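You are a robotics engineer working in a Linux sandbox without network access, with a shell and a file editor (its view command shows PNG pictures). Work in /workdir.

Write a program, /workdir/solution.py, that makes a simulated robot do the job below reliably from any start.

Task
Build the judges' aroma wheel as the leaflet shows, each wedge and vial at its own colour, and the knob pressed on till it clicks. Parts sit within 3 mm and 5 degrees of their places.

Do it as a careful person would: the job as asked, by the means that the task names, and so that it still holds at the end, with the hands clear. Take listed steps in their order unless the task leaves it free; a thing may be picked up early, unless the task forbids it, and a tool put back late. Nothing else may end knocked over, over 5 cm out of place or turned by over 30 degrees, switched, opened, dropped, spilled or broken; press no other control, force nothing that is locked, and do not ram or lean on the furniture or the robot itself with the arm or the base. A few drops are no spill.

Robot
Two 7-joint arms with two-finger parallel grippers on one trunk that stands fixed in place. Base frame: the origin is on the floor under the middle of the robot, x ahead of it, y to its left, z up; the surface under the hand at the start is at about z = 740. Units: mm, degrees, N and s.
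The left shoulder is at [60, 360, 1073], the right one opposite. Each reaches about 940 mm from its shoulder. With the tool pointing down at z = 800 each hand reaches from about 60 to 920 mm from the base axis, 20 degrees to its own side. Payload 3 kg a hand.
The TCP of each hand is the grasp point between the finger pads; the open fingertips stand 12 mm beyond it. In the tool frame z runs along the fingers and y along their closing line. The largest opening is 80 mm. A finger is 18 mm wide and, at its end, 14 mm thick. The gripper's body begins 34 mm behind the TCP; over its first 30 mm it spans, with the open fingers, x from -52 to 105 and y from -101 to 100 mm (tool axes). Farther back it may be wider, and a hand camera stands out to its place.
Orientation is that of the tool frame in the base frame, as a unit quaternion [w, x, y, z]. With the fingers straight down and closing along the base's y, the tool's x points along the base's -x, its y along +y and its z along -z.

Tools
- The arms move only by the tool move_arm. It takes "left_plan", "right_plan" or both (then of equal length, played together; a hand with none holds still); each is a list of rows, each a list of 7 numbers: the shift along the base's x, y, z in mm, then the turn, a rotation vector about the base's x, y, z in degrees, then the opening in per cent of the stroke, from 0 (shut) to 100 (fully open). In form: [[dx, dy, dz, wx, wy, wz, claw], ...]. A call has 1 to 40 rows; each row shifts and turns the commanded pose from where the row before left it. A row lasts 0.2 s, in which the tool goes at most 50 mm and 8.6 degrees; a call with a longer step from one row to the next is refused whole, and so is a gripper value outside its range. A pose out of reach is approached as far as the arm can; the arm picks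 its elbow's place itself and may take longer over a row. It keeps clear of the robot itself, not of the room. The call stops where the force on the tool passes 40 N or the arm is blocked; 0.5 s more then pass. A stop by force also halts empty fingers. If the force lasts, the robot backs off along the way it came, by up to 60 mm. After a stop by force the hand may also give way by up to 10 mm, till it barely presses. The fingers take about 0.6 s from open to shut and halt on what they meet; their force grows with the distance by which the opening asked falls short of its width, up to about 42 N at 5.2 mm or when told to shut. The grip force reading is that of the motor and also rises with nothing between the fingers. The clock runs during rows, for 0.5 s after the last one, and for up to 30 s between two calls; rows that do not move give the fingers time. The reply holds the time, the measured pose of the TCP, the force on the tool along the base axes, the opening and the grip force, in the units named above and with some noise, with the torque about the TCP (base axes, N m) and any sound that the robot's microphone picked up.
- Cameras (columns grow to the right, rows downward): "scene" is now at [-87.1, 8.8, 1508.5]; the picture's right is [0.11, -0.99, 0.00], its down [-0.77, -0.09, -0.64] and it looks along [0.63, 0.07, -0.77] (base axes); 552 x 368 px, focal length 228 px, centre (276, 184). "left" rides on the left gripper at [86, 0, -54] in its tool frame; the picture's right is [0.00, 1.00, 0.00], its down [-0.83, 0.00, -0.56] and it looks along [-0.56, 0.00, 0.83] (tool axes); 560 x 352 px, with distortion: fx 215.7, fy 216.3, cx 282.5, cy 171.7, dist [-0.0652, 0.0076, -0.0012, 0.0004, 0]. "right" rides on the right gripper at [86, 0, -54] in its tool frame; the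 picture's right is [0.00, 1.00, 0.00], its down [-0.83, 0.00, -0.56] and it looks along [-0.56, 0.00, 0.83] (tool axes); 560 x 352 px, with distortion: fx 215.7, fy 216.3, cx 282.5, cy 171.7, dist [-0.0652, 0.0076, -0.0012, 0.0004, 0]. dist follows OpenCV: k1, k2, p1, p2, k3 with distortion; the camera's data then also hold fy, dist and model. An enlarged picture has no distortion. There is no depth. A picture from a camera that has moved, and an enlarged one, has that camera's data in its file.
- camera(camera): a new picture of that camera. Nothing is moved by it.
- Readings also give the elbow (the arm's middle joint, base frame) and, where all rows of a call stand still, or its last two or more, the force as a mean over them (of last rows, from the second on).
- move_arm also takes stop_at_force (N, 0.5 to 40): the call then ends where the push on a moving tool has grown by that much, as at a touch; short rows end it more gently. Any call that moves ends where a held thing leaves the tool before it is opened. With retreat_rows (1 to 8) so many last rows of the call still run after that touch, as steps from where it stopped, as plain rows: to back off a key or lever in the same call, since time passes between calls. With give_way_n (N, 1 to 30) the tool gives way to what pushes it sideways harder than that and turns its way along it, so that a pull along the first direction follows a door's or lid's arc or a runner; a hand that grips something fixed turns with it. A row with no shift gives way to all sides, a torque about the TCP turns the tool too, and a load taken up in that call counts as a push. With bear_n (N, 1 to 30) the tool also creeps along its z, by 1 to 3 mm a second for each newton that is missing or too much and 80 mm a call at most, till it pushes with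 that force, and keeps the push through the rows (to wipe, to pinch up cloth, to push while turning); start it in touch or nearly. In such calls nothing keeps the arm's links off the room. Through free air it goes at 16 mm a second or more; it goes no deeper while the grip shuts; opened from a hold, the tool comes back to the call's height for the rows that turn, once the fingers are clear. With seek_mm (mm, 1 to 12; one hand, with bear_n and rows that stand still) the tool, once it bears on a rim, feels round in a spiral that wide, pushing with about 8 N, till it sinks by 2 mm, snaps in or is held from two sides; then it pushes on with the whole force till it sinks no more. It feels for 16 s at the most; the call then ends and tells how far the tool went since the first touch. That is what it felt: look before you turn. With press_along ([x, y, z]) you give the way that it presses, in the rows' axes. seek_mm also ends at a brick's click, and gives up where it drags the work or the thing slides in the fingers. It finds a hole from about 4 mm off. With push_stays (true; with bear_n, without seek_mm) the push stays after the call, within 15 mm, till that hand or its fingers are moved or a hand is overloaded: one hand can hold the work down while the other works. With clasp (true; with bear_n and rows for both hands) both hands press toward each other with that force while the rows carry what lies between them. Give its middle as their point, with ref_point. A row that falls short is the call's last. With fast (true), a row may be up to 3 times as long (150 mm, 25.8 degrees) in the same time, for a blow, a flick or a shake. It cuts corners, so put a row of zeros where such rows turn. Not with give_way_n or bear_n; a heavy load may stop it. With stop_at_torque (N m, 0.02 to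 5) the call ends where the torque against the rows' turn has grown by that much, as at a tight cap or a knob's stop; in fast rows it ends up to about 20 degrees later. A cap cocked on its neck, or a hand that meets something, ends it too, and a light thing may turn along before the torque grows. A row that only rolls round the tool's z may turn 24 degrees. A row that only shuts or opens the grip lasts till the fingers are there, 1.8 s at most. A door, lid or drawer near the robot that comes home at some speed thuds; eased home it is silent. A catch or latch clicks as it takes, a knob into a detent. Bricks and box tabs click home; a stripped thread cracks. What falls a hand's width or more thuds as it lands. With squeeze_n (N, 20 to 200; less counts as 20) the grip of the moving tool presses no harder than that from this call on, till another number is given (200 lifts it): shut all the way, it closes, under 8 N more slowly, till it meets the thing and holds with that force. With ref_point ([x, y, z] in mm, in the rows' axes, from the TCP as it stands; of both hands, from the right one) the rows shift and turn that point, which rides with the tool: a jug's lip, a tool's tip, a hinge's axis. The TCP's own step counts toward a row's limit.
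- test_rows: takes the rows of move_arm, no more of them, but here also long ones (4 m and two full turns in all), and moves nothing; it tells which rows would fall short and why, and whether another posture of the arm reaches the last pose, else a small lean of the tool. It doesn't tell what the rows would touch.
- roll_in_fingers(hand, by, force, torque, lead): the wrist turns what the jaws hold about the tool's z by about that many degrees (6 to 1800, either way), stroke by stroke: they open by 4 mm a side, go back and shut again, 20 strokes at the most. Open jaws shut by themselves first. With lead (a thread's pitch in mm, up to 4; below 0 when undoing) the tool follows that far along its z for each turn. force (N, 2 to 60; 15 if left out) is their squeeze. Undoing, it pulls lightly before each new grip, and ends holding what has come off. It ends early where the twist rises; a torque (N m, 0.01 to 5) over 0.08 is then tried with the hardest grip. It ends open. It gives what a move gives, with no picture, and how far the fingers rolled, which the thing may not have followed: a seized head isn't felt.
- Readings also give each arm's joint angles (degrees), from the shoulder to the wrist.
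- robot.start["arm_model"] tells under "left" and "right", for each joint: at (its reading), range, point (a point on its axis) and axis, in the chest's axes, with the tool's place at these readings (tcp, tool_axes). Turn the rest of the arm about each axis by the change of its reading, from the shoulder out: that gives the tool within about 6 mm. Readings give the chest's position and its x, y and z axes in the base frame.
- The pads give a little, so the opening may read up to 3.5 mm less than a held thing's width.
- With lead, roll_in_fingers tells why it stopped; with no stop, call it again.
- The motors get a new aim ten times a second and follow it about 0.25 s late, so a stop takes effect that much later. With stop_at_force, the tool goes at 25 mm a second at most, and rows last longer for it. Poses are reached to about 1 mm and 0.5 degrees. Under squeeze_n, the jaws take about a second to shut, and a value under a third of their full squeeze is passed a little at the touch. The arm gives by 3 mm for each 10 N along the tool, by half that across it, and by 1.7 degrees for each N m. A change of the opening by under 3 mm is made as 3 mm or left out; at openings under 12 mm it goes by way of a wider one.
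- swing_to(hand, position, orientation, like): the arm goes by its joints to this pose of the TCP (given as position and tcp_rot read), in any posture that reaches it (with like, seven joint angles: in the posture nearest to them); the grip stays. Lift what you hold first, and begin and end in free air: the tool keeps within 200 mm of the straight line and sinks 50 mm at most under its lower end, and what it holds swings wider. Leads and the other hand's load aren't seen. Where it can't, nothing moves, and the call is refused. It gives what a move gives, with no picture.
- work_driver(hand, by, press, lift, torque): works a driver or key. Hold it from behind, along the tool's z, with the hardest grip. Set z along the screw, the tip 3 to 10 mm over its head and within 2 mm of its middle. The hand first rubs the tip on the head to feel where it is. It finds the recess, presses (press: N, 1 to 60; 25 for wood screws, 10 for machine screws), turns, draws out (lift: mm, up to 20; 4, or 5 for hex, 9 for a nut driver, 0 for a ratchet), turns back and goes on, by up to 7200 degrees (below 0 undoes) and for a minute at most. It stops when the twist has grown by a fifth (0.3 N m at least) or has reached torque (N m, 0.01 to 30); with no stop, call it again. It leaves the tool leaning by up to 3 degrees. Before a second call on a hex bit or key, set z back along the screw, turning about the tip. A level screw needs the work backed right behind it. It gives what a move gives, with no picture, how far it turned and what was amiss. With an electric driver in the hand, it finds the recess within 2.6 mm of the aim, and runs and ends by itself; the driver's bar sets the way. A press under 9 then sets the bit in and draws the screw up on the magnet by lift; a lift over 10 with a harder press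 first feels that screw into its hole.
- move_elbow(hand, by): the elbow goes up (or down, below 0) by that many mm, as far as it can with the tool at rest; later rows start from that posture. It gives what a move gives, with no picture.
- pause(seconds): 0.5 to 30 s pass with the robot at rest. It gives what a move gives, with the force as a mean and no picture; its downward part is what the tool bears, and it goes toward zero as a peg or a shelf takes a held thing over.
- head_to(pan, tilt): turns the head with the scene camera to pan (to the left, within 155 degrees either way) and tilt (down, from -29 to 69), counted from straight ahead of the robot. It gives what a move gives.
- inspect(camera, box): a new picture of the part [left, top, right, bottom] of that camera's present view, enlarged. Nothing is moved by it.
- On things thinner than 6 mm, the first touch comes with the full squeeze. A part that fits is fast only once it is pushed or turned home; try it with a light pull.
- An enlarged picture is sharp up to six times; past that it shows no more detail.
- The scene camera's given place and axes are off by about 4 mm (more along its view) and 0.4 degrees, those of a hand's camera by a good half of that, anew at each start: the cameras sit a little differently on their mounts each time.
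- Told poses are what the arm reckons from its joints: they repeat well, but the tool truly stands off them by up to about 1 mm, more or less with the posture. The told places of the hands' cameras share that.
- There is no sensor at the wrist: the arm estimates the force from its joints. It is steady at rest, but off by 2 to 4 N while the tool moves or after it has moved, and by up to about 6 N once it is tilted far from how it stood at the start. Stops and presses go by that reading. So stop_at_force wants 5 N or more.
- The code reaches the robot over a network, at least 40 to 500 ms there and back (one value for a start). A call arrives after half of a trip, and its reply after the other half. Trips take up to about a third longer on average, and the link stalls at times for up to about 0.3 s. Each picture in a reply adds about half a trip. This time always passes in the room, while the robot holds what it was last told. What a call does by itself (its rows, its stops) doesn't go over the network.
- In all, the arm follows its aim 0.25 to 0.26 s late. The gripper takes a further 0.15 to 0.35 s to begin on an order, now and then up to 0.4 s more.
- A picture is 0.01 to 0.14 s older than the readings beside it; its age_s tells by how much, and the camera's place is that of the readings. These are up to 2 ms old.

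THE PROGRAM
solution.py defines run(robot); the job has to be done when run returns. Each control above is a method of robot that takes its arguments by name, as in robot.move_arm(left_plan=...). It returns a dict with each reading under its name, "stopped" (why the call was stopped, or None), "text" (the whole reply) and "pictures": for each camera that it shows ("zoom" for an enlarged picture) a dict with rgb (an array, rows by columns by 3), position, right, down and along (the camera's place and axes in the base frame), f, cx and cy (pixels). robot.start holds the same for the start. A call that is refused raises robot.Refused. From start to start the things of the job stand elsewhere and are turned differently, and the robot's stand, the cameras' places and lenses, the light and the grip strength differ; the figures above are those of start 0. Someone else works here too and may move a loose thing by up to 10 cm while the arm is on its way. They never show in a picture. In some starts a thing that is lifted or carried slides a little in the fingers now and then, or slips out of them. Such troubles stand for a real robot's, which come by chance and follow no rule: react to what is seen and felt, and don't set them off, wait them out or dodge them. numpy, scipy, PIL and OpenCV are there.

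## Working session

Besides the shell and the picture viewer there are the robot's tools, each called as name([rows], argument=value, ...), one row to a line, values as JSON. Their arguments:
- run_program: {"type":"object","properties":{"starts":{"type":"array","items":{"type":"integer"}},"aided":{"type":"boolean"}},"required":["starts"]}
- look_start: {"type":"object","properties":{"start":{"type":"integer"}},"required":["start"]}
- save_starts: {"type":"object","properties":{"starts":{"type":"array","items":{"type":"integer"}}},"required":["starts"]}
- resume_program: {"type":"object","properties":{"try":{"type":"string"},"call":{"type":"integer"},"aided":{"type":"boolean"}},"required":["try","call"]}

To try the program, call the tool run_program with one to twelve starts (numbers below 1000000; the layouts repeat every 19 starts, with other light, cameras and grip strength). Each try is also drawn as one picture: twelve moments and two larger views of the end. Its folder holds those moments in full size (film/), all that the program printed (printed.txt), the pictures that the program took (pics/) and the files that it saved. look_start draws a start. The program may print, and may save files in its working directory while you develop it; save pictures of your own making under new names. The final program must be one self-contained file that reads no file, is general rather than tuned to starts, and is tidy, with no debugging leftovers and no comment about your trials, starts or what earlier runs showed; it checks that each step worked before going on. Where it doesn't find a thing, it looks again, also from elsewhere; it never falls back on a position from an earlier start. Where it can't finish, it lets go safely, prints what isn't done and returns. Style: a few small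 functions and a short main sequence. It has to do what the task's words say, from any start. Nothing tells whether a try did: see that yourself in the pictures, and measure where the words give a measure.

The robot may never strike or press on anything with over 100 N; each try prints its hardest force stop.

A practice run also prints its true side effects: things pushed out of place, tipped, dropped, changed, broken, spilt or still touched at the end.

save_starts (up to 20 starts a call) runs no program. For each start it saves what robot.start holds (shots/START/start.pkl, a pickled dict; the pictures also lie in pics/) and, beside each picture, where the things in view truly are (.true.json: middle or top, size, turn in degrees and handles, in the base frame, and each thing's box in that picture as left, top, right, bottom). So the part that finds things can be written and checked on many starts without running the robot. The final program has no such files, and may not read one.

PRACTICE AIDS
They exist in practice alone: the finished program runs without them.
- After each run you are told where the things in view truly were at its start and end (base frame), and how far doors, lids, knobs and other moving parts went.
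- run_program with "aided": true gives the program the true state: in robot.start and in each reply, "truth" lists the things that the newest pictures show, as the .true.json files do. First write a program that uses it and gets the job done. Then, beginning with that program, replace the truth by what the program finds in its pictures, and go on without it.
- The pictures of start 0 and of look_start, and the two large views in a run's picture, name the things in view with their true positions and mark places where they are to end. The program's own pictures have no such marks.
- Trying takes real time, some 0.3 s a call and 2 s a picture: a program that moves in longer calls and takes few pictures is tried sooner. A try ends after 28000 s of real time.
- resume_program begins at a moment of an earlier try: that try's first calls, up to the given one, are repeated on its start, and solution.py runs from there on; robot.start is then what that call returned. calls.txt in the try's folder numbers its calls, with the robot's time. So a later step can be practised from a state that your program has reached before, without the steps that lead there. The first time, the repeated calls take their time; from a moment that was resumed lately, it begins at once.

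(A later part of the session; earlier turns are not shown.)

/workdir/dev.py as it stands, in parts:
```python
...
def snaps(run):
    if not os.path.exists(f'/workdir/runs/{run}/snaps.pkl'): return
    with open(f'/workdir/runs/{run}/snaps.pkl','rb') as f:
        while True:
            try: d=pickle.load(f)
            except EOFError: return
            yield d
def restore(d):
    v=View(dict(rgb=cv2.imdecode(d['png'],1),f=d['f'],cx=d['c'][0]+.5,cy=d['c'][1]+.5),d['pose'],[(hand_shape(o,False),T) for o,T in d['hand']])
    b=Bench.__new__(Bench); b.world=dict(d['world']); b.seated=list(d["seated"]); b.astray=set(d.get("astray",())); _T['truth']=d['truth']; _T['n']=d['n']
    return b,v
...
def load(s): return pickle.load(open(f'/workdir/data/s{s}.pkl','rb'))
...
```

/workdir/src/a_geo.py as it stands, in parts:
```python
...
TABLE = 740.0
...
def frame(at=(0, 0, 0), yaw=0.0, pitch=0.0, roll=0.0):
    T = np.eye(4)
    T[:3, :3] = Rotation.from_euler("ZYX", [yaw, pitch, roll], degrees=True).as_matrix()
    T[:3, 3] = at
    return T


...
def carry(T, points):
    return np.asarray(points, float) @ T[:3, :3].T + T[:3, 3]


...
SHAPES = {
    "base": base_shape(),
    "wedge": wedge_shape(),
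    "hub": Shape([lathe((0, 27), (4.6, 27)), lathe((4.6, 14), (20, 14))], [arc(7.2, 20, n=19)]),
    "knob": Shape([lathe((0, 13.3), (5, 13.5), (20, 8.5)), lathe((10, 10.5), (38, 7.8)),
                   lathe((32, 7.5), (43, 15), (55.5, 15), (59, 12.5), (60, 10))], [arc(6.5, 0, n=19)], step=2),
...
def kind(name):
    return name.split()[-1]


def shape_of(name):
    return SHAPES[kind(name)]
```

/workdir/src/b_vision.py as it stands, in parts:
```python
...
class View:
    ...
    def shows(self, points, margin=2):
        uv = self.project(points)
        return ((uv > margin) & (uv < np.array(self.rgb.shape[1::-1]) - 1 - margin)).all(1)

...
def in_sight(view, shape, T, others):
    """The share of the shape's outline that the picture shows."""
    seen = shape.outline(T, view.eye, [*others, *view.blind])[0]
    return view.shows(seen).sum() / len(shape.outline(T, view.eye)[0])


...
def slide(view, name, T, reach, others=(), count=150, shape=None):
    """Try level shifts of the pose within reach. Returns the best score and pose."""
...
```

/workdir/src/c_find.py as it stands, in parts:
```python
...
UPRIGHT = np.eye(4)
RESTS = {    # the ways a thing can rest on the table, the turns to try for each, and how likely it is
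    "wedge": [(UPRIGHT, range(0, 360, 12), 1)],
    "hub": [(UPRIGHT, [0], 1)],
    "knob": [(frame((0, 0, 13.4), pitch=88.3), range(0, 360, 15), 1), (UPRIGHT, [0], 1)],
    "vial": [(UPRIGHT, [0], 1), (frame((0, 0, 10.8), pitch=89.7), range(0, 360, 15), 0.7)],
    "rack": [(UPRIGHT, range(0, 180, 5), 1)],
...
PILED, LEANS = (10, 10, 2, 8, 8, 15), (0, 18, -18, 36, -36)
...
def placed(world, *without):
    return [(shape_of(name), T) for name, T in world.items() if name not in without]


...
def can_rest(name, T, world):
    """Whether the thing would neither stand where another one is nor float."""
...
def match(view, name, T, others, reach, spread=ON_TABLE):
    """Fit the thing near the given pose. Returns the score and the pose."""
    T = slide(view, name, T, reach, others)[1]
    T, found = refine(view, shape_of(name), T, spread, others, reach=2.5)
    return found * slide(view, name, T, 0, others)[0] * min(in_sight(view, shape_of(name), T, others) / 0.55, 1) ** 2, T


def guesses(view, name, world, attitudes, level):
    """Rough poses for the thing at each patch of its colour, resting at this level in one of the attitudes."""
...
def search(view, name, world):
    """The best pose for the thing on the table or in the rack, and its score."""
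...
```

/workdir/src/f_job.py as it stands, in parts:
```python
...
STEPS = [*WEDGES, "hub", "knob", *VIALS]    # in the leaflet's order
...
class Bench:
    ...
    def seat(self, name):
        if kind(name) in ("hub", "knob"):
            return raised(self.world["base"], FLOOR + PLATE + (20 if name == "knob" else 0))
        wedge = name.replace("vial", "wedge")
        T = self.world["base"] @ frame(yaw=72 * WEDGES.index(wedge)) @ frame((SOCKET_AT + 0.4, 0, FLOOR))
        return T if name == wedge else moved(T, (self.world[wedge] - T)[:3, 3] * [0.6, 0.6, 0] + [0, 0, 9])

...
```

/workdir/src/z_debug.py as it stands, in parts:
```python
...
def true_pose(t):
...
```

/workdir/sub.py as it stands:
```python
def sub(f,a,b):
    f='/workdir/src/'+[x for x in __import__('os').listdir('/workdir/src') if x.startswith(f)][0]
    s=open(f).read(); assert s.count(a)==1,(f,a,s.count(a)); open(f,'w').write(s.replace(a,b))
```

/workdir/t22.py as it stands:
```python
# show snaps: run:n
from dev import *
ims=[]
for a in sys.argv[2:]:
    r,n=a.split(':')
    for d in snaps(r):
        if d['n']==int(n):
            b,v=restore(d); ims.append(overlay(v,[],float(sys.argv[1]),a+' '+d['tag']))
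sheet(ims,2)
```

View /tmp/m.png

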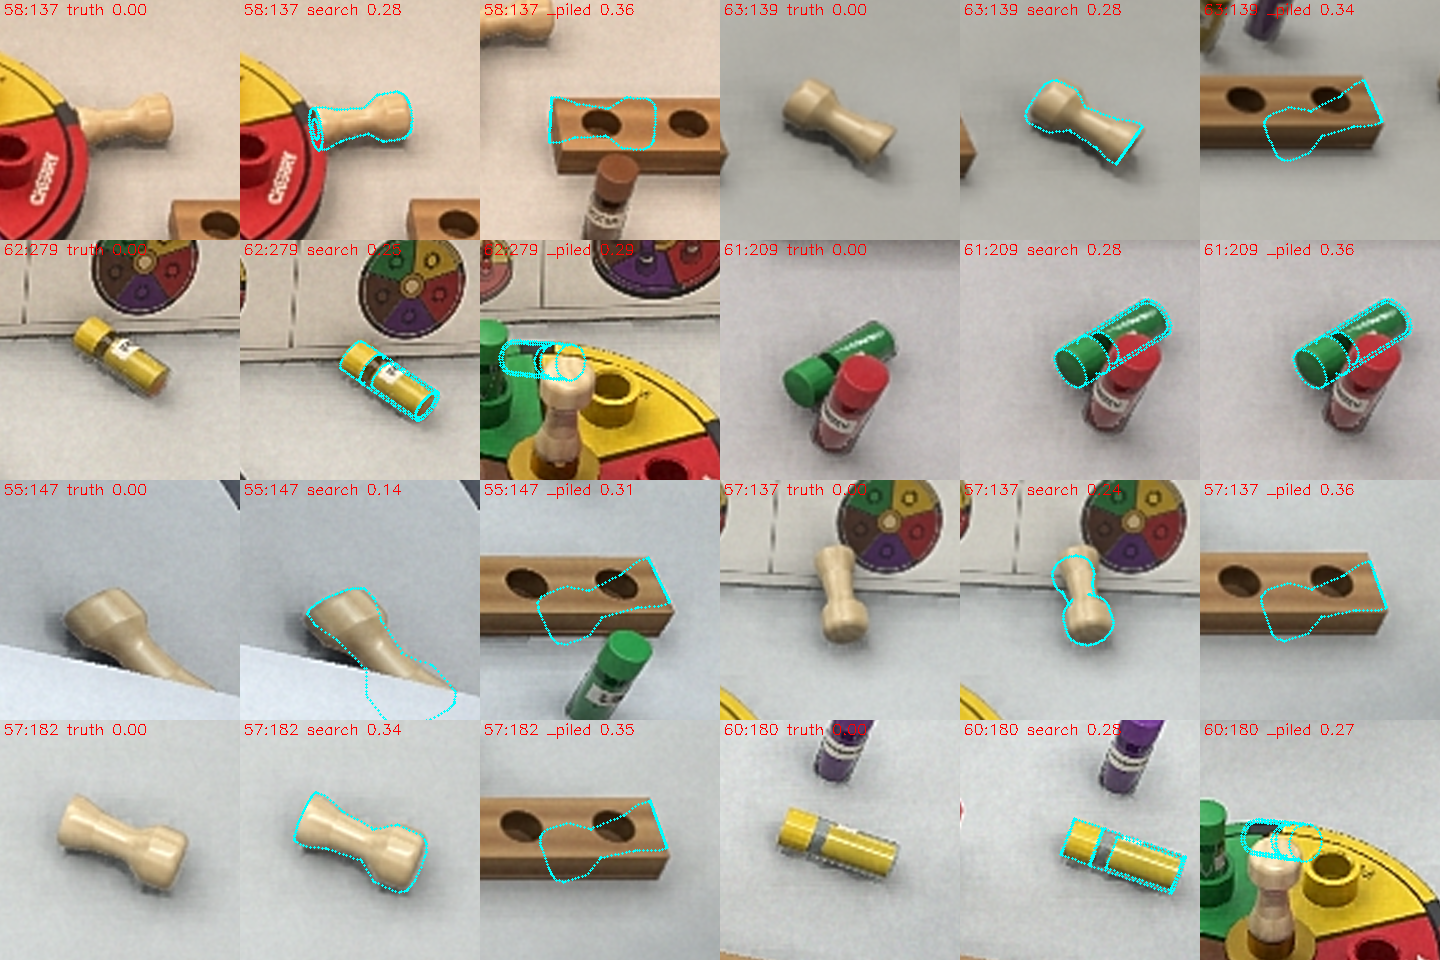

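```bash
cd /workdir && python - <<'E'
from sub import sub
sub('b','''def slide(view, name, T, reach, others=(), count=150, shape=None):''','''def slide(view, name, T, reach, others=(), count=150, shape=None, halo=0.5):''')
sub('b','''        for other, where in [(shape, T), *(o for o in others if o[0] is SHAPES["rack"])]:''','''        for other, where in [(shape, T), *(o for o in others if o[0] is SHAPES["rack"] and kind(name) == "vial")]:''')
sub('b','''        best = np.argsort(0.5 * outer - inner)[:120]
        shifts, score = shifts[best], np.maximum(inner - 0.5 * outer, 0)[best]''','''        best = np.argsort(halo * outer - inner)[:120]
        shifts, score = shifts[best], np.maximum(inner - halo * outer, 0)[best]''')
E
cat > t31.py <<'E'
# collect piled-search candidates (false and true) with their features from hand views
from dev import *
import dev
dev.note=lambda *a:None
def cands(view,name,world):
    others, trials = placed(world, name), []
    for rest, turns, _ in RESTS[kind(name)]:
        leans = [(p, r) for p in LEANS for r in (LEANS if rest is UPRIGHT else [0]) if np.hypot(p, r) < 45]
        if rest is UPRIGHT and kind(name) in ("vial", "knob"): leans = [(0, 0)]
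        attitudes = [frame((0, 0, 0), turn, *lean) @ rest for turn in turns for lean in leans]
        trials += [trial for level in (12, 23, 34, 44) for trial in guesses(view, name, world, attitudes, TABLE + level)]
    for _, T in sorted(trials, key=lambda t: -t[0])[:24]:
        score, T = match(view, name, match(view, name, T, others, 6, PILED)[1], others, 0, PILED)
        if can_rest(name, T, world): yield score,T
out=[]; rng=np.random.default_rng(int(sys.argv[1]))
for r in sys.argv[2:]:
    for d in snaps(r):
        if not d['hand'] or d['tag'] not in('check','find','lost','update'): continue
        b,v=restore(d); tr={n:true_pose(t)[1] for n,t in d['truth'].items()}
        for name in STEPS:
            if name in b.seated or name not in tr: continue
            t=d['truth'][name]; sh=shape_of(name); c=np.array(t['centre'],float)
            rest={'wedge':754,'hub':750,'knob':754 if t['tilt']>45 else 770,'vial':751 if t['tilt']>45 else 771}[kind(name)]
            piled=(c[2]>rest+6 or 6<t['tilt']<80 or t['tilt']>97) and name in d.get('astray',[name]) and not (d['tag']=='check' and d['args'][0]==name and t['tilt']<5 and np.linalg.norm(c-carry(b.seat(name),[0,0,{'wedge':14,'hub':10,'knob':30,'vial':31}[kind(name)]]))<10)
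            vis=v.shows(c,-30).all()
            nxt=[n for n in STEPS if n not in b.seated][0]
            if piled and v.shows(c,15).all() and (name==nxt): pass
            elif not vis and rng.random()<(.25 if d['tag']=='check' else .05) and STEPS.index(name)<=STEPS.index(nxt)+1: pass
            else: continue
            w={k:T for k,T in b.world.items() if k!=name}
            C=sorted(cands(v,name,w),key=lambda f:-f[0])[:6]
            out.append(dict(run=r,n=d['n'],name=name,true=bool(piled and vis),c=c,tilt=t['tilt'],C=C,table=search(v,name,w)))
pickle.dump(out,open(f'/tmp/c{sys.argv[1]}.pkl','wb')); print(len(out),sum(o['true'] for o in out))
E
(time timeout 560 python t31.py 0 017_start31 018_start39 018_start42 018_start31 018_start38 018_start43 020_start55 020_start56 020_start57 020_start59) 2>&1 | tail -5 &
(time timeout 560 python t31.py 1 018_start35 018_start44 020_start60 020_start61 020_start62 020_start64 019_start45 019_start46 019_start47 019_start48 019_start50 019_start52 019_start53) > /tmp/o2 2>&1; wait; tail -5 /tmp/o2
```

```text
85 68

real	8m49.841s
user	9m20.704s
sys	0m0.207s
42 8

real	3m46.422s
user	3m52.057s
sys	0m0.192s
```

```bash
cd /workdir && cat > t32.py <<'E'
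from dev import *
import dev
dev.note=lambda *a:None
O=sum([pickle.load(open(f'/tmp/c{k}.pkl','rb')) for k in (0,1)],[])
cache={}
for o in O:
    if o['run'] not in cache: cache={o['run']:{d['n']:d for d in snaps(o['run']) if d['hand']}}
    d=cache[o['run']][o['n']]; b,v=restore(d); name=o['name']; w={k:T for k,T in b.world.items() if k!=name}; others=placed(w)
    m={'wedge':[-7.1,0,14.5],'hub':[0,0,10],'knob':[0,0,30],'vial':[0,0,31]}[kind(name)]
    rows=[]
    for s,T in o['C']:
        e=np.linalg.norm(carry(T,m)-o['c']); a,h=slide(v,name,T,0,others)[0],slide(v,name,T,0,others,halo=1)[0]
        rows.append((s,s*h/max(a,1e-6),in_sight(v,shape_of(name),T,others),e))
    f=lambda r:'%.2f/%.2f v%.1f e%.0f'%r
    good=[r for r in rows if r[3]<8]; bad=[r for r in rows if r[3]>=8]
    ts,tT=o['table']; te=99 if tT is None else np.linalg.norm(carry(tT,m)-o['c'])
    if o['true'] or (bad and bad[0][0]>.15): print(o['run'][1:3]+o['run'][9:],o['n'],name[:3]+kind(name)[0],('T z%d t%d'%(o['c'][2],o['tilt'])) if o['true'] else 'F','| good',f(good[0]) if good else '-','| bad',f(max(bad,key=lambda r:r[1])) if bad else '-','| tab %.2f e%.0f'%(ts,te))
E
python t32.py
```

```text
1731 173 grev F | good - | bad 0.18/0.17 v0.5 e367 | tab 0.00 e99
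1731 238 purv T z773 t90 | good 0.22/0.22 v1.0 e2 | bad 0.19/0.19 v1.0 e26 | tab 0.08 e19
1731 254 purv T z773 t90 | good - | bad 0.41/0.41 v0.8 e27 | tab 0.13 e47
1731 256 purv T z773 t90 | good - | bad 0.42/0.41 v0.5 e40 | tab 0.09 e28
1731 267 purv T z773 t90 | good 0.34/0.34 v1.0 e2 | bad 0.35/0.35 v1.0 e15 | tab 0.14 e43
1731 270 purv T z773 t90 | good 0.31/0.31 v1.0 e3 | bad 0.24/0.24 v1.0 e9 | tab 0.14 e16
1839 38 redw T z768 t0 | good 0.31/0.23 v1.0 e2 | bad 0.28/0.27 v1.0 e19 | tab 0.00 e99
1839 53 yelw T z790 t33 | good 0.34/0.29 v1.0 e1 | bad 0.19/0.17 v1.0 e16 | tab 0.00 e99
1839 56 yelw T z790 t33 | good 0.48/0.45 v1.0 e1 | bad 0.26/0.24 v0.9 e11 | tab 0.00 e99
1839 66 yelw T z790 t33 | good 0.41/0.32 v1.0 e1 | bad 0.39/0.33 v1.0 e9 | tab 0.00 e99
1839 68 yelw T z790 t33 | good - | bad 0.27/0.23 v1.0 e11 | tab 0.00 e99
1839 77 yelw T z790 t33 | good 0.53/0.51 v0.9 e3 | bad 0.51/0.42 v0.8 e21 | tab 0.06 e360
1839 79 yelw T z790 t33 | good - | bad 0.12/0.12 v1.0 e373 | tab 0.09 e393
1839 83 yelw T z790 t33 | good - | bad 0.02/0.02 v0.3 e380 | tab 0.00 e99
1839 85 yelw T z790 t33 | good - | bad 0.01/0.01 v0.3 e908 | tab 0.01 e924
1839 88 yelw T z790 t33 | good 0.38/0.23 v1.0 e2 | bad 0.38/0.27 v0.9 e23 | tab 0.05 e478
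1839 90 yelw T z790 t33 | good 0.42/0.37 v1.0 e7 | bad 0.38/0.35 v0.8 e31 | tab 0.00 e99
1839 93 yelw T z790 t33 | good 0.47/0.45 v1.0 e0 | bad 0.27/0.23 v0.9 e21 | tab 0.00 e99
1839 98 yelw T z790 t33 | good 0.45/0.36 v1.0 e1 | bad 0.47/0.41 v1.0 e12 | tab 0.00 e99
1842 89 yelw T z794 t42 | good 0.25/0.23 v0.9 e5 | bad 0.21/0.17 v0.9 e10 | tab 0.00 e99
1842 92 yelw T z794 t42 | good 0.38/0.31 v1.0 e2 | bad 0.21/0.17 v1.0 e9 | tab 0.00 e99
1842 103 yelw T z794 t42 | good 0.41/0.35 v1.0 e1 | bad 0.17/0.11 v1.0 e12 | tab 0.01 e283
1842 106 yelw T z794 t42 | good 0.32/0.25 v1.0 e5 | bad 0.16/0.12 v1.0 e11 | tab 0.00 e99
1842 109 yelw T z794 t42 | good 0.16/0.12 v1.0 e8 | bad 0.18/0.16 v1.0 e17 | tab 0.00 e99
1842 119 yelw T z794 t42 | good 0.38/0.33 v1.0 e1 | bad 0.21/0.17 v1.0 e16 | tab 0.01 e290
1842 121 yelw T z794 t42 | good - | bad 0.36/0.29 v1.0 e10 | tab 0.05 e266
1842 123 yelw T z794 t42 | good 0.33/0.26 v1.0 e8 | bad 0.41/0.35 v0.8 e39 | tab 0.04 e285
1842 128 yelw T z794 t42 | good - | bad 0.12/0.10 v0.5 e293 | tab 0.01 e295
1842 135 yelw T z794 t42 | good 0.31/0.22 v1.0 e5 | bad 0.20/0.15 v1.0 e9 | tab 0.00 e99
1842 137 yelw T z794 t42 | good 0.33/0.27 v1.0 e4 | bad 0.29/0.25 v0.7 e49 | tab 0.02 e532
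1842 141 yelw T z794 t42 | good - | bad 0.45/0.32 v1.0 e14 | tab 0.00 e99
1842 153 yelw T z794 t42 | good 0.42/0.37 v1.0 e2 | bad 0.17/0.12 v1.0 e12 | tab 0.00 e296
1831 107 grew T z775 t7 | good 0.38/0.37 v1.0 e1 | bad 0.19/0.18 v1.0 e15 | tab 0.00 e99
1831 110 grew T z775 t7 | good 0.43/0.36 v0.9 e1 | bad 0.18/0.16 v0.9 e13 | tab 0.00 e99
1831 120 grew T z775 t7 | good 0.38/0.38 v1.0 e4 | bad 0.27/0.27 v1.0 e9 | tab 0.00 e99
1831 167 knok F | good - | bad 0.19/0.17 v1.0 e345 | tab 0.00 e99
1838 31 yelw F | good - | bad 0.19/0.18 v0.6 e301 | tab 0.00 e99
1838 43 yelw F | good - | bad 0.15/0.15 v0.9 e300 | tab 0.00 e99
1838 84 brow T z775 t3 | good 0.34/0.33 v0.9 e5 | bad 0.28/0.28 v1.0 e15 | tab 0.00 e99
1838 87 brow T z775 t3 | good 0.39/0.39 v0.9 e6 | bad 0.27/0.27 v1.0 e11 | tab 0.00 e99
1843 22 purw T z759 t9 | good - | bad 0.23/0.23 v0.9 e9 | tab 0.24 e7
1843 33 purw T z759 t9 | good 0.29/0.29 v1.0 e6 | bad 0.16/0.16 v1.0 e18 | tab 0.28 e5
1843 48 purw T z772 t4 | good 0.34/0.25 v1.0 e1 | bad 0.19/0.11 v1.0 e13 | tab 0.00 e99
1843 107 yelw T z768 t0 | good 0.46/0.36 v0.9 e0 | bad 0.34/0.34 v1.0 e16 | tab 0.00 e99
1843 121 grew T z775 t1 | good 0.50/0.46 v1.0 e1 | bad 0.22/0.21 v1.0 e12 | tab 0.00 e99
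1843 124 grew T z775 t1 | good 0.40/0.36 v1.0 e1 | bad 0.23/0.22 v0.8 e8 | tab 0.00 e99
1843 134 grew T z775 t1 | good 0.36/0.33 v1.0 e6 | bad 0.26/0.22 v0.9 e9 | tab 0.00 e99
1843 158 brow T z768 t19 | good 0.34/0.33 v1.0 e1 | bad 0.17/0.15 v1.0 e11 | tab 0.14 e15
1843 161 brow T z768 t19 | good 0.27/0.24 v1.0 e2 | bad 0.15/0.15 v1.0 e9 | tab 0.12 e14
1843 170 brow T z768 t19 | good 0.42/0.39 v1.0 e1 | bad 0.15/0.14 v1.0 e11 | tab 0.21 e14
1843 206 hubh T z764 t40 | good 0.30/0.30 v1.0 e2 | bad 0.17/0.12 v0.9 e97 | tab 0.00 e99
1843 209 hubh T z764 t40 | good 0.28/0.28 v1.0 e2 | bad 0.22/0.21 v1.0 e11 | tab 0.00 e99
1843 218 hubh T z764 t40 | good 0.36/0.36 v1.0 e3 | bad 0.23/0.23 v0.9 e11 | tab 0.11 e16
1843 221 hubh T z764 t40 | good 0.30/0.30 v1.0 e4 | bad 0.24/0.24 v1.0 e12 | tab 0.10 e15
1843 230 hubh T z764 t40 | good 0.34/0.32 v1.0 e3 | bad 0.28/0.27 v1.0 e12 | tab 0.14 e14
1843 232 hubh T z764 t40 | good 0.36/0.35 v1.0 e5 | bad 0.27/0.27 v1.0 e11 | tab 0.00 e99
1843 235 hubh T z764 t40 | good 0.42/0.41 v1.0 e1 | bad 0.22/0.22 v1.0 e9 | tab 0.06 e14
2055 236 grev T z773 t176 | good - | bad 0.28/0.24 v1.0 e21 | tab 0.32 e3
2055 247 grev T z771 t180 | good 0.14/0.14 v1.0 e5 | bad 0.17/0.17 v1.0 e26 | tab 0.23 e2
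2055 258 grev T z794 t180 | good - | bad 0.16/0.14 v0.8 e48 | tab 0.00 e99
2056 216 yelv T z794 t0 | good 0.30/0.26 v0.9 e1 | bad 0.24/0.21 v0.5 e137 | tab 0.04 e60
2056 219 yelv T z794 t0 | good 0.24/0.22 v0.9 e1 | bad 0.25/0.22 v1.0 e11 | tab 0.00 e99
2056 229 yelv T z794 t0 | good 0.21/0.19 v0.9 e7 | bad 0.25/0.22 v1.0 e15 | tab 0.06 e221
2056 240 redv F | good - | bad 0.16/0.14 v0.9 e244 | tab 0.00 e99
2056 255 redv T z794 t0 | good - | bad 0.19/0.19 v1.0 e63 | tab 0.00 e99
2056 261 redv T z794 t0 | good - | bad 0.16/0.15 v1.0 e64 | tab 0.00 e99
2056 269 redv T z794 t0 | good - | bad 0.15/0.14 v0.9 e54 | tab 0.00 e99
2056 275 redv T z794 t0 | good - | bad 0.16/0.14 v1.0 e64 | tab 0.06 e55
2056 286 purv F | good - | bad 0.17/0.17 v0.6 e358 | tab 0.00 e99
2057 128 knok T z761 t105 | good 0.32/0.31 v1.0 e5 | bad 0.26/0.21 v1.0 e201 | tab 0.21 e8
2057 150 knok T z761 t105 | good - | bad 0.28/0.24 v0.6 e231 | tab 0.00 e99
2057 153 knok T z761 t105 | good - | bad 0.29/0.24 v0.9 e173 | tab 0.00 e99
2057 159 knok T z761 t105 | good 0.41/0.40 v1.0 e2 | bad 0.22/0.17 v1.0 e217 | tab 0.29 e11
2057 163 knok T z761 t105 | good 0.34/0.33 v1.0 e6 | bad 0.23/0.22 v1.0 e10 | tab 0.19 e7
2057 236 grev F | good - | bad 0.16/0.14 v0.6 e314 | tab 0.00 e99
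2059 183 grev F | good - | bad 0.30/0.28 v1.0 e356 | tab 0.00 e99
1835 152 brow T z769 t18 | good 0.30/0.29 v1.0 e2 | bad 0.19/0.18 v1.0 e12 | tab 0.18 e17
1835 155 brow T z769 t18 | good 0.24/0.22 v1.0 e2 | bad 0.20/0.19 v1.0 e9 | tab 0.11 e15
1835 164 brow T z769 t18 | good 0.32/0.31 v1.0 e3 | bad 0.16/0.16 v1.0 e9 | tab 0.20 e16
1844 63 redw T z769 t22 | good 0.57/0.56 v0.9 e1 | bad - | tab 0.22 e15
1844 66 redw T z769 t22 | good 0.50/0.49 v1.0 e3 | bad - | tab 0.20 e15
1844 75 redw T z769 t22 | good 0.42/0.39 v1.0 e2 | bad 0.21/0.20 v1.0 e14 | tab 0.17 e15
1844 207 knok F | good - | bad 0.33/0.25 v0.5 e123 | tab 0.12 e310
2060 147 grev F | good - | bad 0.17/0.15 v0.7 e290 | tab 0.00 e99
2062 234 grev T z794 t0 | good 0.26/0.26 v1.0 e1 | bad 0.32/0.32 v0.8 e12 | tab 0.00 e99
2062 246 grev T z794 t0 | good 0.35/0.35 v0.9 e1 | bad 0.28/0.28 v0.8 e12 | tab 0.07 e204
2062 273 redv F | good - | bad 0.16/0.15 v1.0 e233 | tab 0.05 e181
2064 178 brov F | good - | bad 0.14/0.12 v0.9 e977 | tab 0.06 e945
2064 188 brov F | good - | bad 0.33/0.22 v0.9 e1022 | tab 0.12 e977
2064 194 grev F | good - | bad 0.18/0.17 v1.0 e379 | tab 0.00 e99
1945 147 brov F | good - | bad 0.19/0.16 v0.7 e311 | tab 0.00 e445
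1945 161 grev F | good - | bad 0.22/0.21 v0.5 e384 | tab 0.00 e99
1946 120 knok F | good - | bad 0.18/0.16 v0.8 e466 | tab 0.11 e608
1948 106 knok F | good - | bad 0.20/0.20 v0.8 e459 | tab 0.09 e575
1952 159 grev F | good - | bad 0.16/0.14 v0.7 e338 | tab 0.00 e99
```

```bash
cd /workdir && f(){ awk -v a=$2 -v b=$3 '{n=substr($1,2)+0} n>=a&&n<=b' runs/020_start$1/log.txt | grep -av "  move \|  stay\|  elbow\|   near\|\] base" | grep -a "$4" | cut -c1-170; }; f 55 155 260 "green vial\|SLID\|held"|tail -22; grep -a "check.*tilt[1-9][0-9]*" runs/0[12]*/log.txt | grep -av "tilt[1-4]\b" | grep -a "vial\|knob\|hub" | cut -c1-190 | head -20
```

```text
[155 375s 607r] update green vial 0.44 at [ 514.  -507.9  740. ] up1.00 h2 ERR [ 0.  -0.9 -0. ] tilt0
[155 375s 609r] plan green vial right cost -0.37 tip 0 to [390.2  89.4 740. ] 1.00
[160 397s 622r] SABOTAGE green vial [ 495.7 -421.7  866.1] [-164.5 -271.1  125.7]
[162 400s 624r] LOST green vial
[171 406s 673r] find green vial 0.47 at [ 494.  -419.1  740. ] up1.00 h1 ERR [-2.   1.9 -0. ] tilt0
[176 436s 783r] find green vial 0.48 at [ 494.  -419.2  740. ] up1.00 h1 ERR [-2.   1.8 -0. ] tilt0
[190 498s 892r] held [98.3 90.2 90.4 91.5 84.  82.8 53.6 24.8 15.6 18.8] [-0.9 -0.2 -0.3  0.  -0.3  0.2] at [390.6 -29.6 800.6] up1.00 h110 ERR [0.7 0.3 0.6] tilt1
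[206 524s 917r] SLID [92.8 91.1 91.1 66.6 90.4 93.4 56.4 38.3 49.  36.2] [-1.4  0.6  0.5 -0.3  0.9 -2. ] at [ 659.6 -149.6  843.8] up1.00 h41 ERR [ 1.  -0.2  0.8] tilt0
[222 553s 955r] held [91.3 80.9 83.5 83.1 65.1 60.5 49.3 65.6 68.2 60.7] [ 0.   0.5 -0.  -0.1  0.1  0.1] at [640.7 -89.  829. ] up1.00 h7 ERR [ 0.7 -1.  -0. ] tilt0
[227 562s 969r] plan green vial right cost -0.37 tip 0 to [ 712.  -113.5  764. ] 1.00
[230 566s 974r] update green vial 0.47 at [ 495.2 -420.5  740. ] up1.00 h1 ERR [-0.8  0.5 -0. ] tilt0
[230 566s 974r] plan green vial right cost -0.37 tip 0 to [ 712.  -113.5  764. ] 1.00
[235 576s 982r] LOST green vial
[238 579s 985r] HUNT green vial
[244 583s 1050r] find green vial 0.33 at [ 591.3 -480.3  760.1] up0.65 h146 ERR [12.7 -9.2  9.2] tilt180
[244 583s 1051r] plan green vial right cost 7.47 tip 40 to [ 450.  -150.6  740. ] 1.00
[247 607s 1076r] update green vial 0.23 at [ 557.2 -458.1  740. ] up1.00 h-1 ERR [-1.8 -0.1 -0. ] tilt180
[247 607s 1077r] plan green vial right cost 0.66 tip 0 to [ 712.  -113.5  764. ] 1.00
[253 623s 1088r] held [73.7 68.2 65.8 67.9 64.1 60.4 46.4 53.1 64.4 55.2] [-0.4  0.1 -0.3 -0.  -0.3 -0. ] at [ 711.5 -113.1  829.5] up1.00 h65 ERR [-0.5 -2.3  0.5] tilt17
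[255 630s 1096r] gap green vial [-0.   0.  -0.8]
[258 633s 1100r] check green vial 0.17 [-0.2 -0.2  0.  -0.2 -0.1 -0. ] at [ 712.1 -113.9  763.6] up1.00 h35 ERR [ 0.  -1.9  0.6] tilt180
[258 633s 1100r] DONE green vial
runs/018_start43/log.txt:[209 478s 719r] check hub 0.00 [-1.5 -0.6  0.   0.  -0.1  0. ] at [ 610.1 -148.6  764.9] up1.00 h180 ERR [ 54.1 111.4  10.9] tilt40
runs/020_start55/log.txt:[258 633s 1100r] check green vial 0.17 [-0.2 -0.2  0.  -0.2 -0.1 -0. ] at [ 712.1 -113.9  763.6] up1.00 h35 ERR [ 0.  -1.9  0.6] tilt180
runs/020_start58/log.txt:[130 250s 262r] check knob 0.01 [ 0.9  2.3 -0.   0.2  0.2 -0. ] at [709.4 -53.5 784.9] up1.00 h180 ERR [-33.7 135.7  59.9] tilt88
runs/020_start62/log.txt:[273 547s 810r] check yellow vial 0.01 [ 1.3  3.5  0.   0.1  0.  -0. ] at [ 665.5 -185.6  763. ] up1.00 h-37 ERR [-72.5 180.4  43. ] tilt90
```

```bash
cd /workdir && f(){ awk -v a=$2 -v b=$3 '{n=substr($1,2)+0} n>=a&&n<=b' runs/020_start$1/log.txt | grep -av "  move \|  stay\|  elbow\|   near\|\] base" | grep -a "$4" | cut -c1-130; }; f 61 238 300 "green vial\|red vial\|REACH"|head -36; python t22.py 1.2 020_start61:238 020_start61:248 020_start55:247 020_start55:253
```

```text
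[238 515s 850r] update red vial 0.28 at [ 388.4 -327.5  750.8] up0.01 h-68 ERR [-1.1  0.6 -0.1] tilt90
[244 528s 906r] find green vial 0.38 at [ 422.5 -325.6  749.9] up0.65 h140 ERR [-22.5  22.6  19.1] tilt90
[244 528s 947r] find red vial 0.33 at [ 380.3 -320.4  764.9] up-0.04 h-68 ERR [-9.2  7.8 12.7] tilt90
[244 528s 948r] plan green vial left cost 14.97 tip -20 to [ 662.  -112.3  762.7] 1.00
[248 568s 998r] update green vial 0.25 at [ 443.5 -360.4  750.8] up0.01 h122 ERR [ 0.2 -1.  -0. ] tilt90
[248 568s 999r] ROOM green vial
[248 568s 999r] plan green vial left cost 14.98 tip 80 to [ 325.2 -355.8  750.6] 0.01
[254 593s 1044r] find green vial 0.36 at [ 422.5 -325.7  750. ] up0.65 h139 ERR [-22.4  22.6  19.1] tilt90
[254 593s 1059r] find red vial 0.27 at [ 389.1 -326.5  750.8] up0.01 h-69 ERR [-0.8  1.5 -0. ] tilt90
[254 593s 1059r] plan green vial left cost 5.21 tip -20 to [ 662.  -112.3  762.7] 1.00
[258 633s 1093r] update green vial 0.26 at [ 443.4 -360.   755.2] up0.12 h123 ERR [-0.1 -1.1  8.1] tilt90
[258 633s 1093r] ROOM green vial
[258 633s 1094r] plan green vial right cost 14.76 tip -90 to [415.2 -55.8 750.6] 0.01
[265 652s 1127r] find green vial 0.38 at [ 422.4 -325.5  749.9] up0.65 h140 ERR [-22.5  22.7  19.1] tilt90
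[265 652s 1140r] find red vial 0.34 at [ 380.4 -320.4  764.3] up-0.02 h-68 ERR [-9.1  7.8 12.5] tilt90
[265 652s 1140r] plan green vial left cost 17.52 tip 30 to [ 662.  -112.3  762.7] 1.00
[269 692s 1167r] update green vial 0.28 at [ 442.1 -359.6  750.8] up0.01 h121 ERR [-0.9 -0.1 -0.1] tilt90
[269 692s 1167r] ROOM green vial
[269 692s 1168r] plan green vial left cost 14.50 tip 80 to [ 325.2 -355.8  750.6] 0.01
[269 692s 1168r] plan red vial right cost 11.89 tip 80 to [325.2 116.1 750.6] 0.01
[275 719s 1186r] update red vial 0.27 at [ 388.9 -327.7  750.8] up0.01 h-68 ERR [-0.7  0.5 -0.1] tilt90
[281 730s 1212r] find green vial 0.38 at [ 422.7 -326.1  750.5] up0.64 h139 ERR [-22.3  22.5  19.3] tilt90
[281 730s 1225r] find red vial 0.32 at [ 380.6 -320.5  764. ] up-0.02 h-68 ERR [-9.   7.7 12.4] tilt90
[281 730s 1226r] plan green vial left cost 10.42 tip 30 to [ 662.  -112.3  762.7] 1.00
[285 770s 1254r] update green vial 0.28 at [ 442.5 -359.7  750.8] up0.01 h121 ERR [-0.6 -0.1 -0.1] tilt90
[285 770s 1254r] ROOM green vial
[285 770s 1255r] plan green vial left cost 14.51 tip 80 to [ 325.2 -355.8  750.6] 0.01
[285 770s 1255r] plan red vial right cost 11.91 tip 80 to [325.2 116.1 750.6] 0.01
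[291 794s 1273r] update red vial 0.28 at [ 392.3 -336.3  756.1] up0.12 h-69 ERR [ 2.2 -8.1  8.8] tilt90
[291 794s 1273r] plan red vial left cost 5.59 tip -110 to [ 355.2 -123.9  750.6] 0.01
[296 811s 1292r] update red vial 0.28 at [ 411.6 -385.7  749.4] up0.20 h111 ERR [-0.5 -0.5  4.8] tilt90
```

View /tmp/m.png

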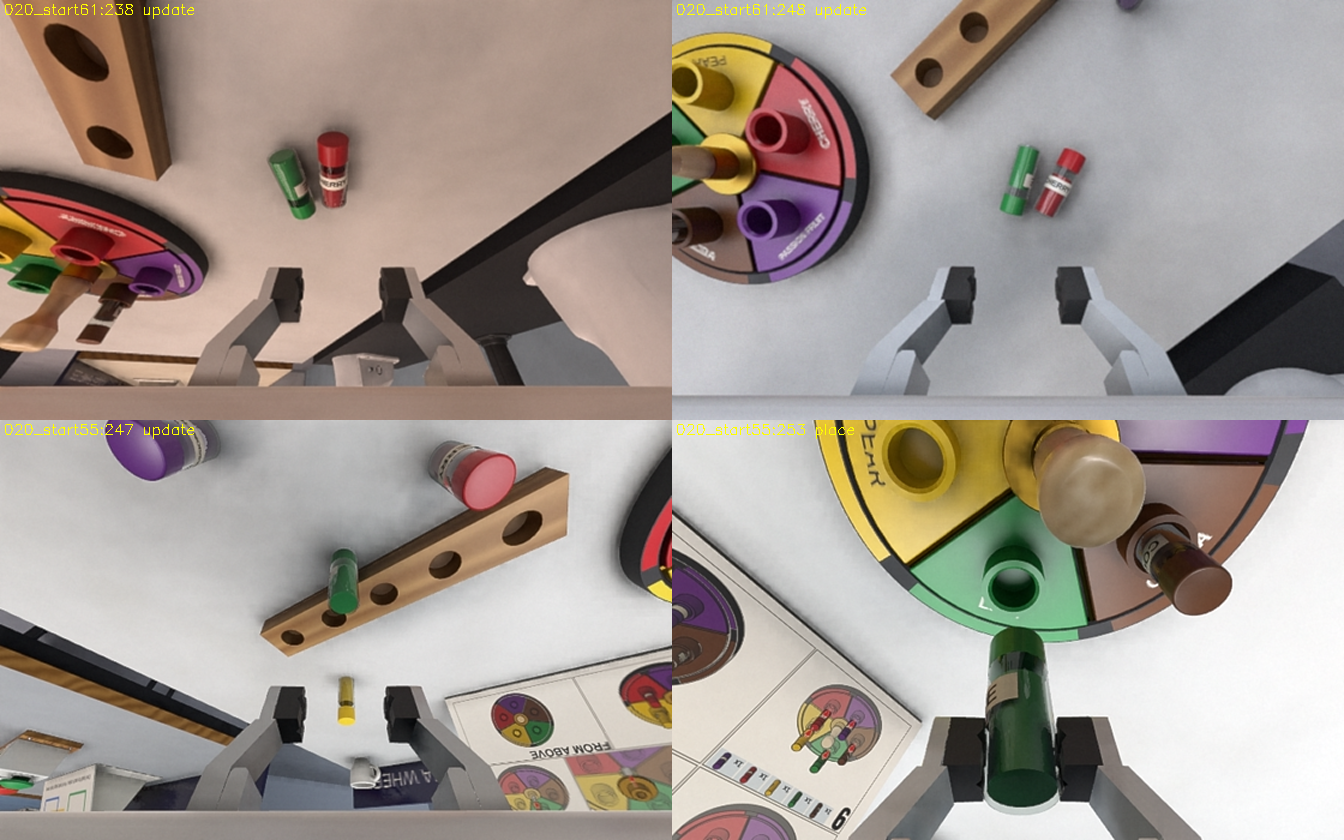

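```bash
cd /workdir && python - <<'E'
from dev import *
seen=set()
for d in snaps('020_start55'):
    if d['tag'] not in seen:
        seen.add(d['tag']); b,v=restore(d); print(d['tag'],v.rgb.shape,v.f,v.centre)
E
ls runs/020_start55/pics | head -8; cat runs/020_start55/pics/$(ls runs/020_start55/pics | grep json | sed -n 8p) | head -c 900; grep -n "inspect" runs/020_start55/calls.txt | head -8
```

```text
find (368, 552, 3) 698.7 [-63.3 186.4]
update (350, 560, 3) 186.8 [282.9 168.6]
place (350, 560, 3) 277.9 [283.8 168.7]
check (350, 560, 3) 277.9 [283.8 168.7]
lost (350, 560, 3) 186.8 [282.9 168.6]
000_left.json
000_left.png
000_right.json
000_right.png
000_scene.json
000_scene.png
006_zoom.json
006_zoom.png
{"position": [-86.2, 0.0, 1509.1], "right": [0.0, -1.0, 0.0], "down": [-0.7662, 0.0, -0.6426], "along": [0.6426, 0.0, -0.7662], "f": 698.7, "cx": -62.8, "cy": 186.9, "age_s": 0.043}5:5 8.3 s inspect
6:6 8.6 s inspect
9:9 11.5 s inspect
10:10 11.7 s inspect
11:11 11.9 s inspect
14:14 31.3 s inspect
20:20 46.2 s inspect
25:25 54.8 s inspect
```

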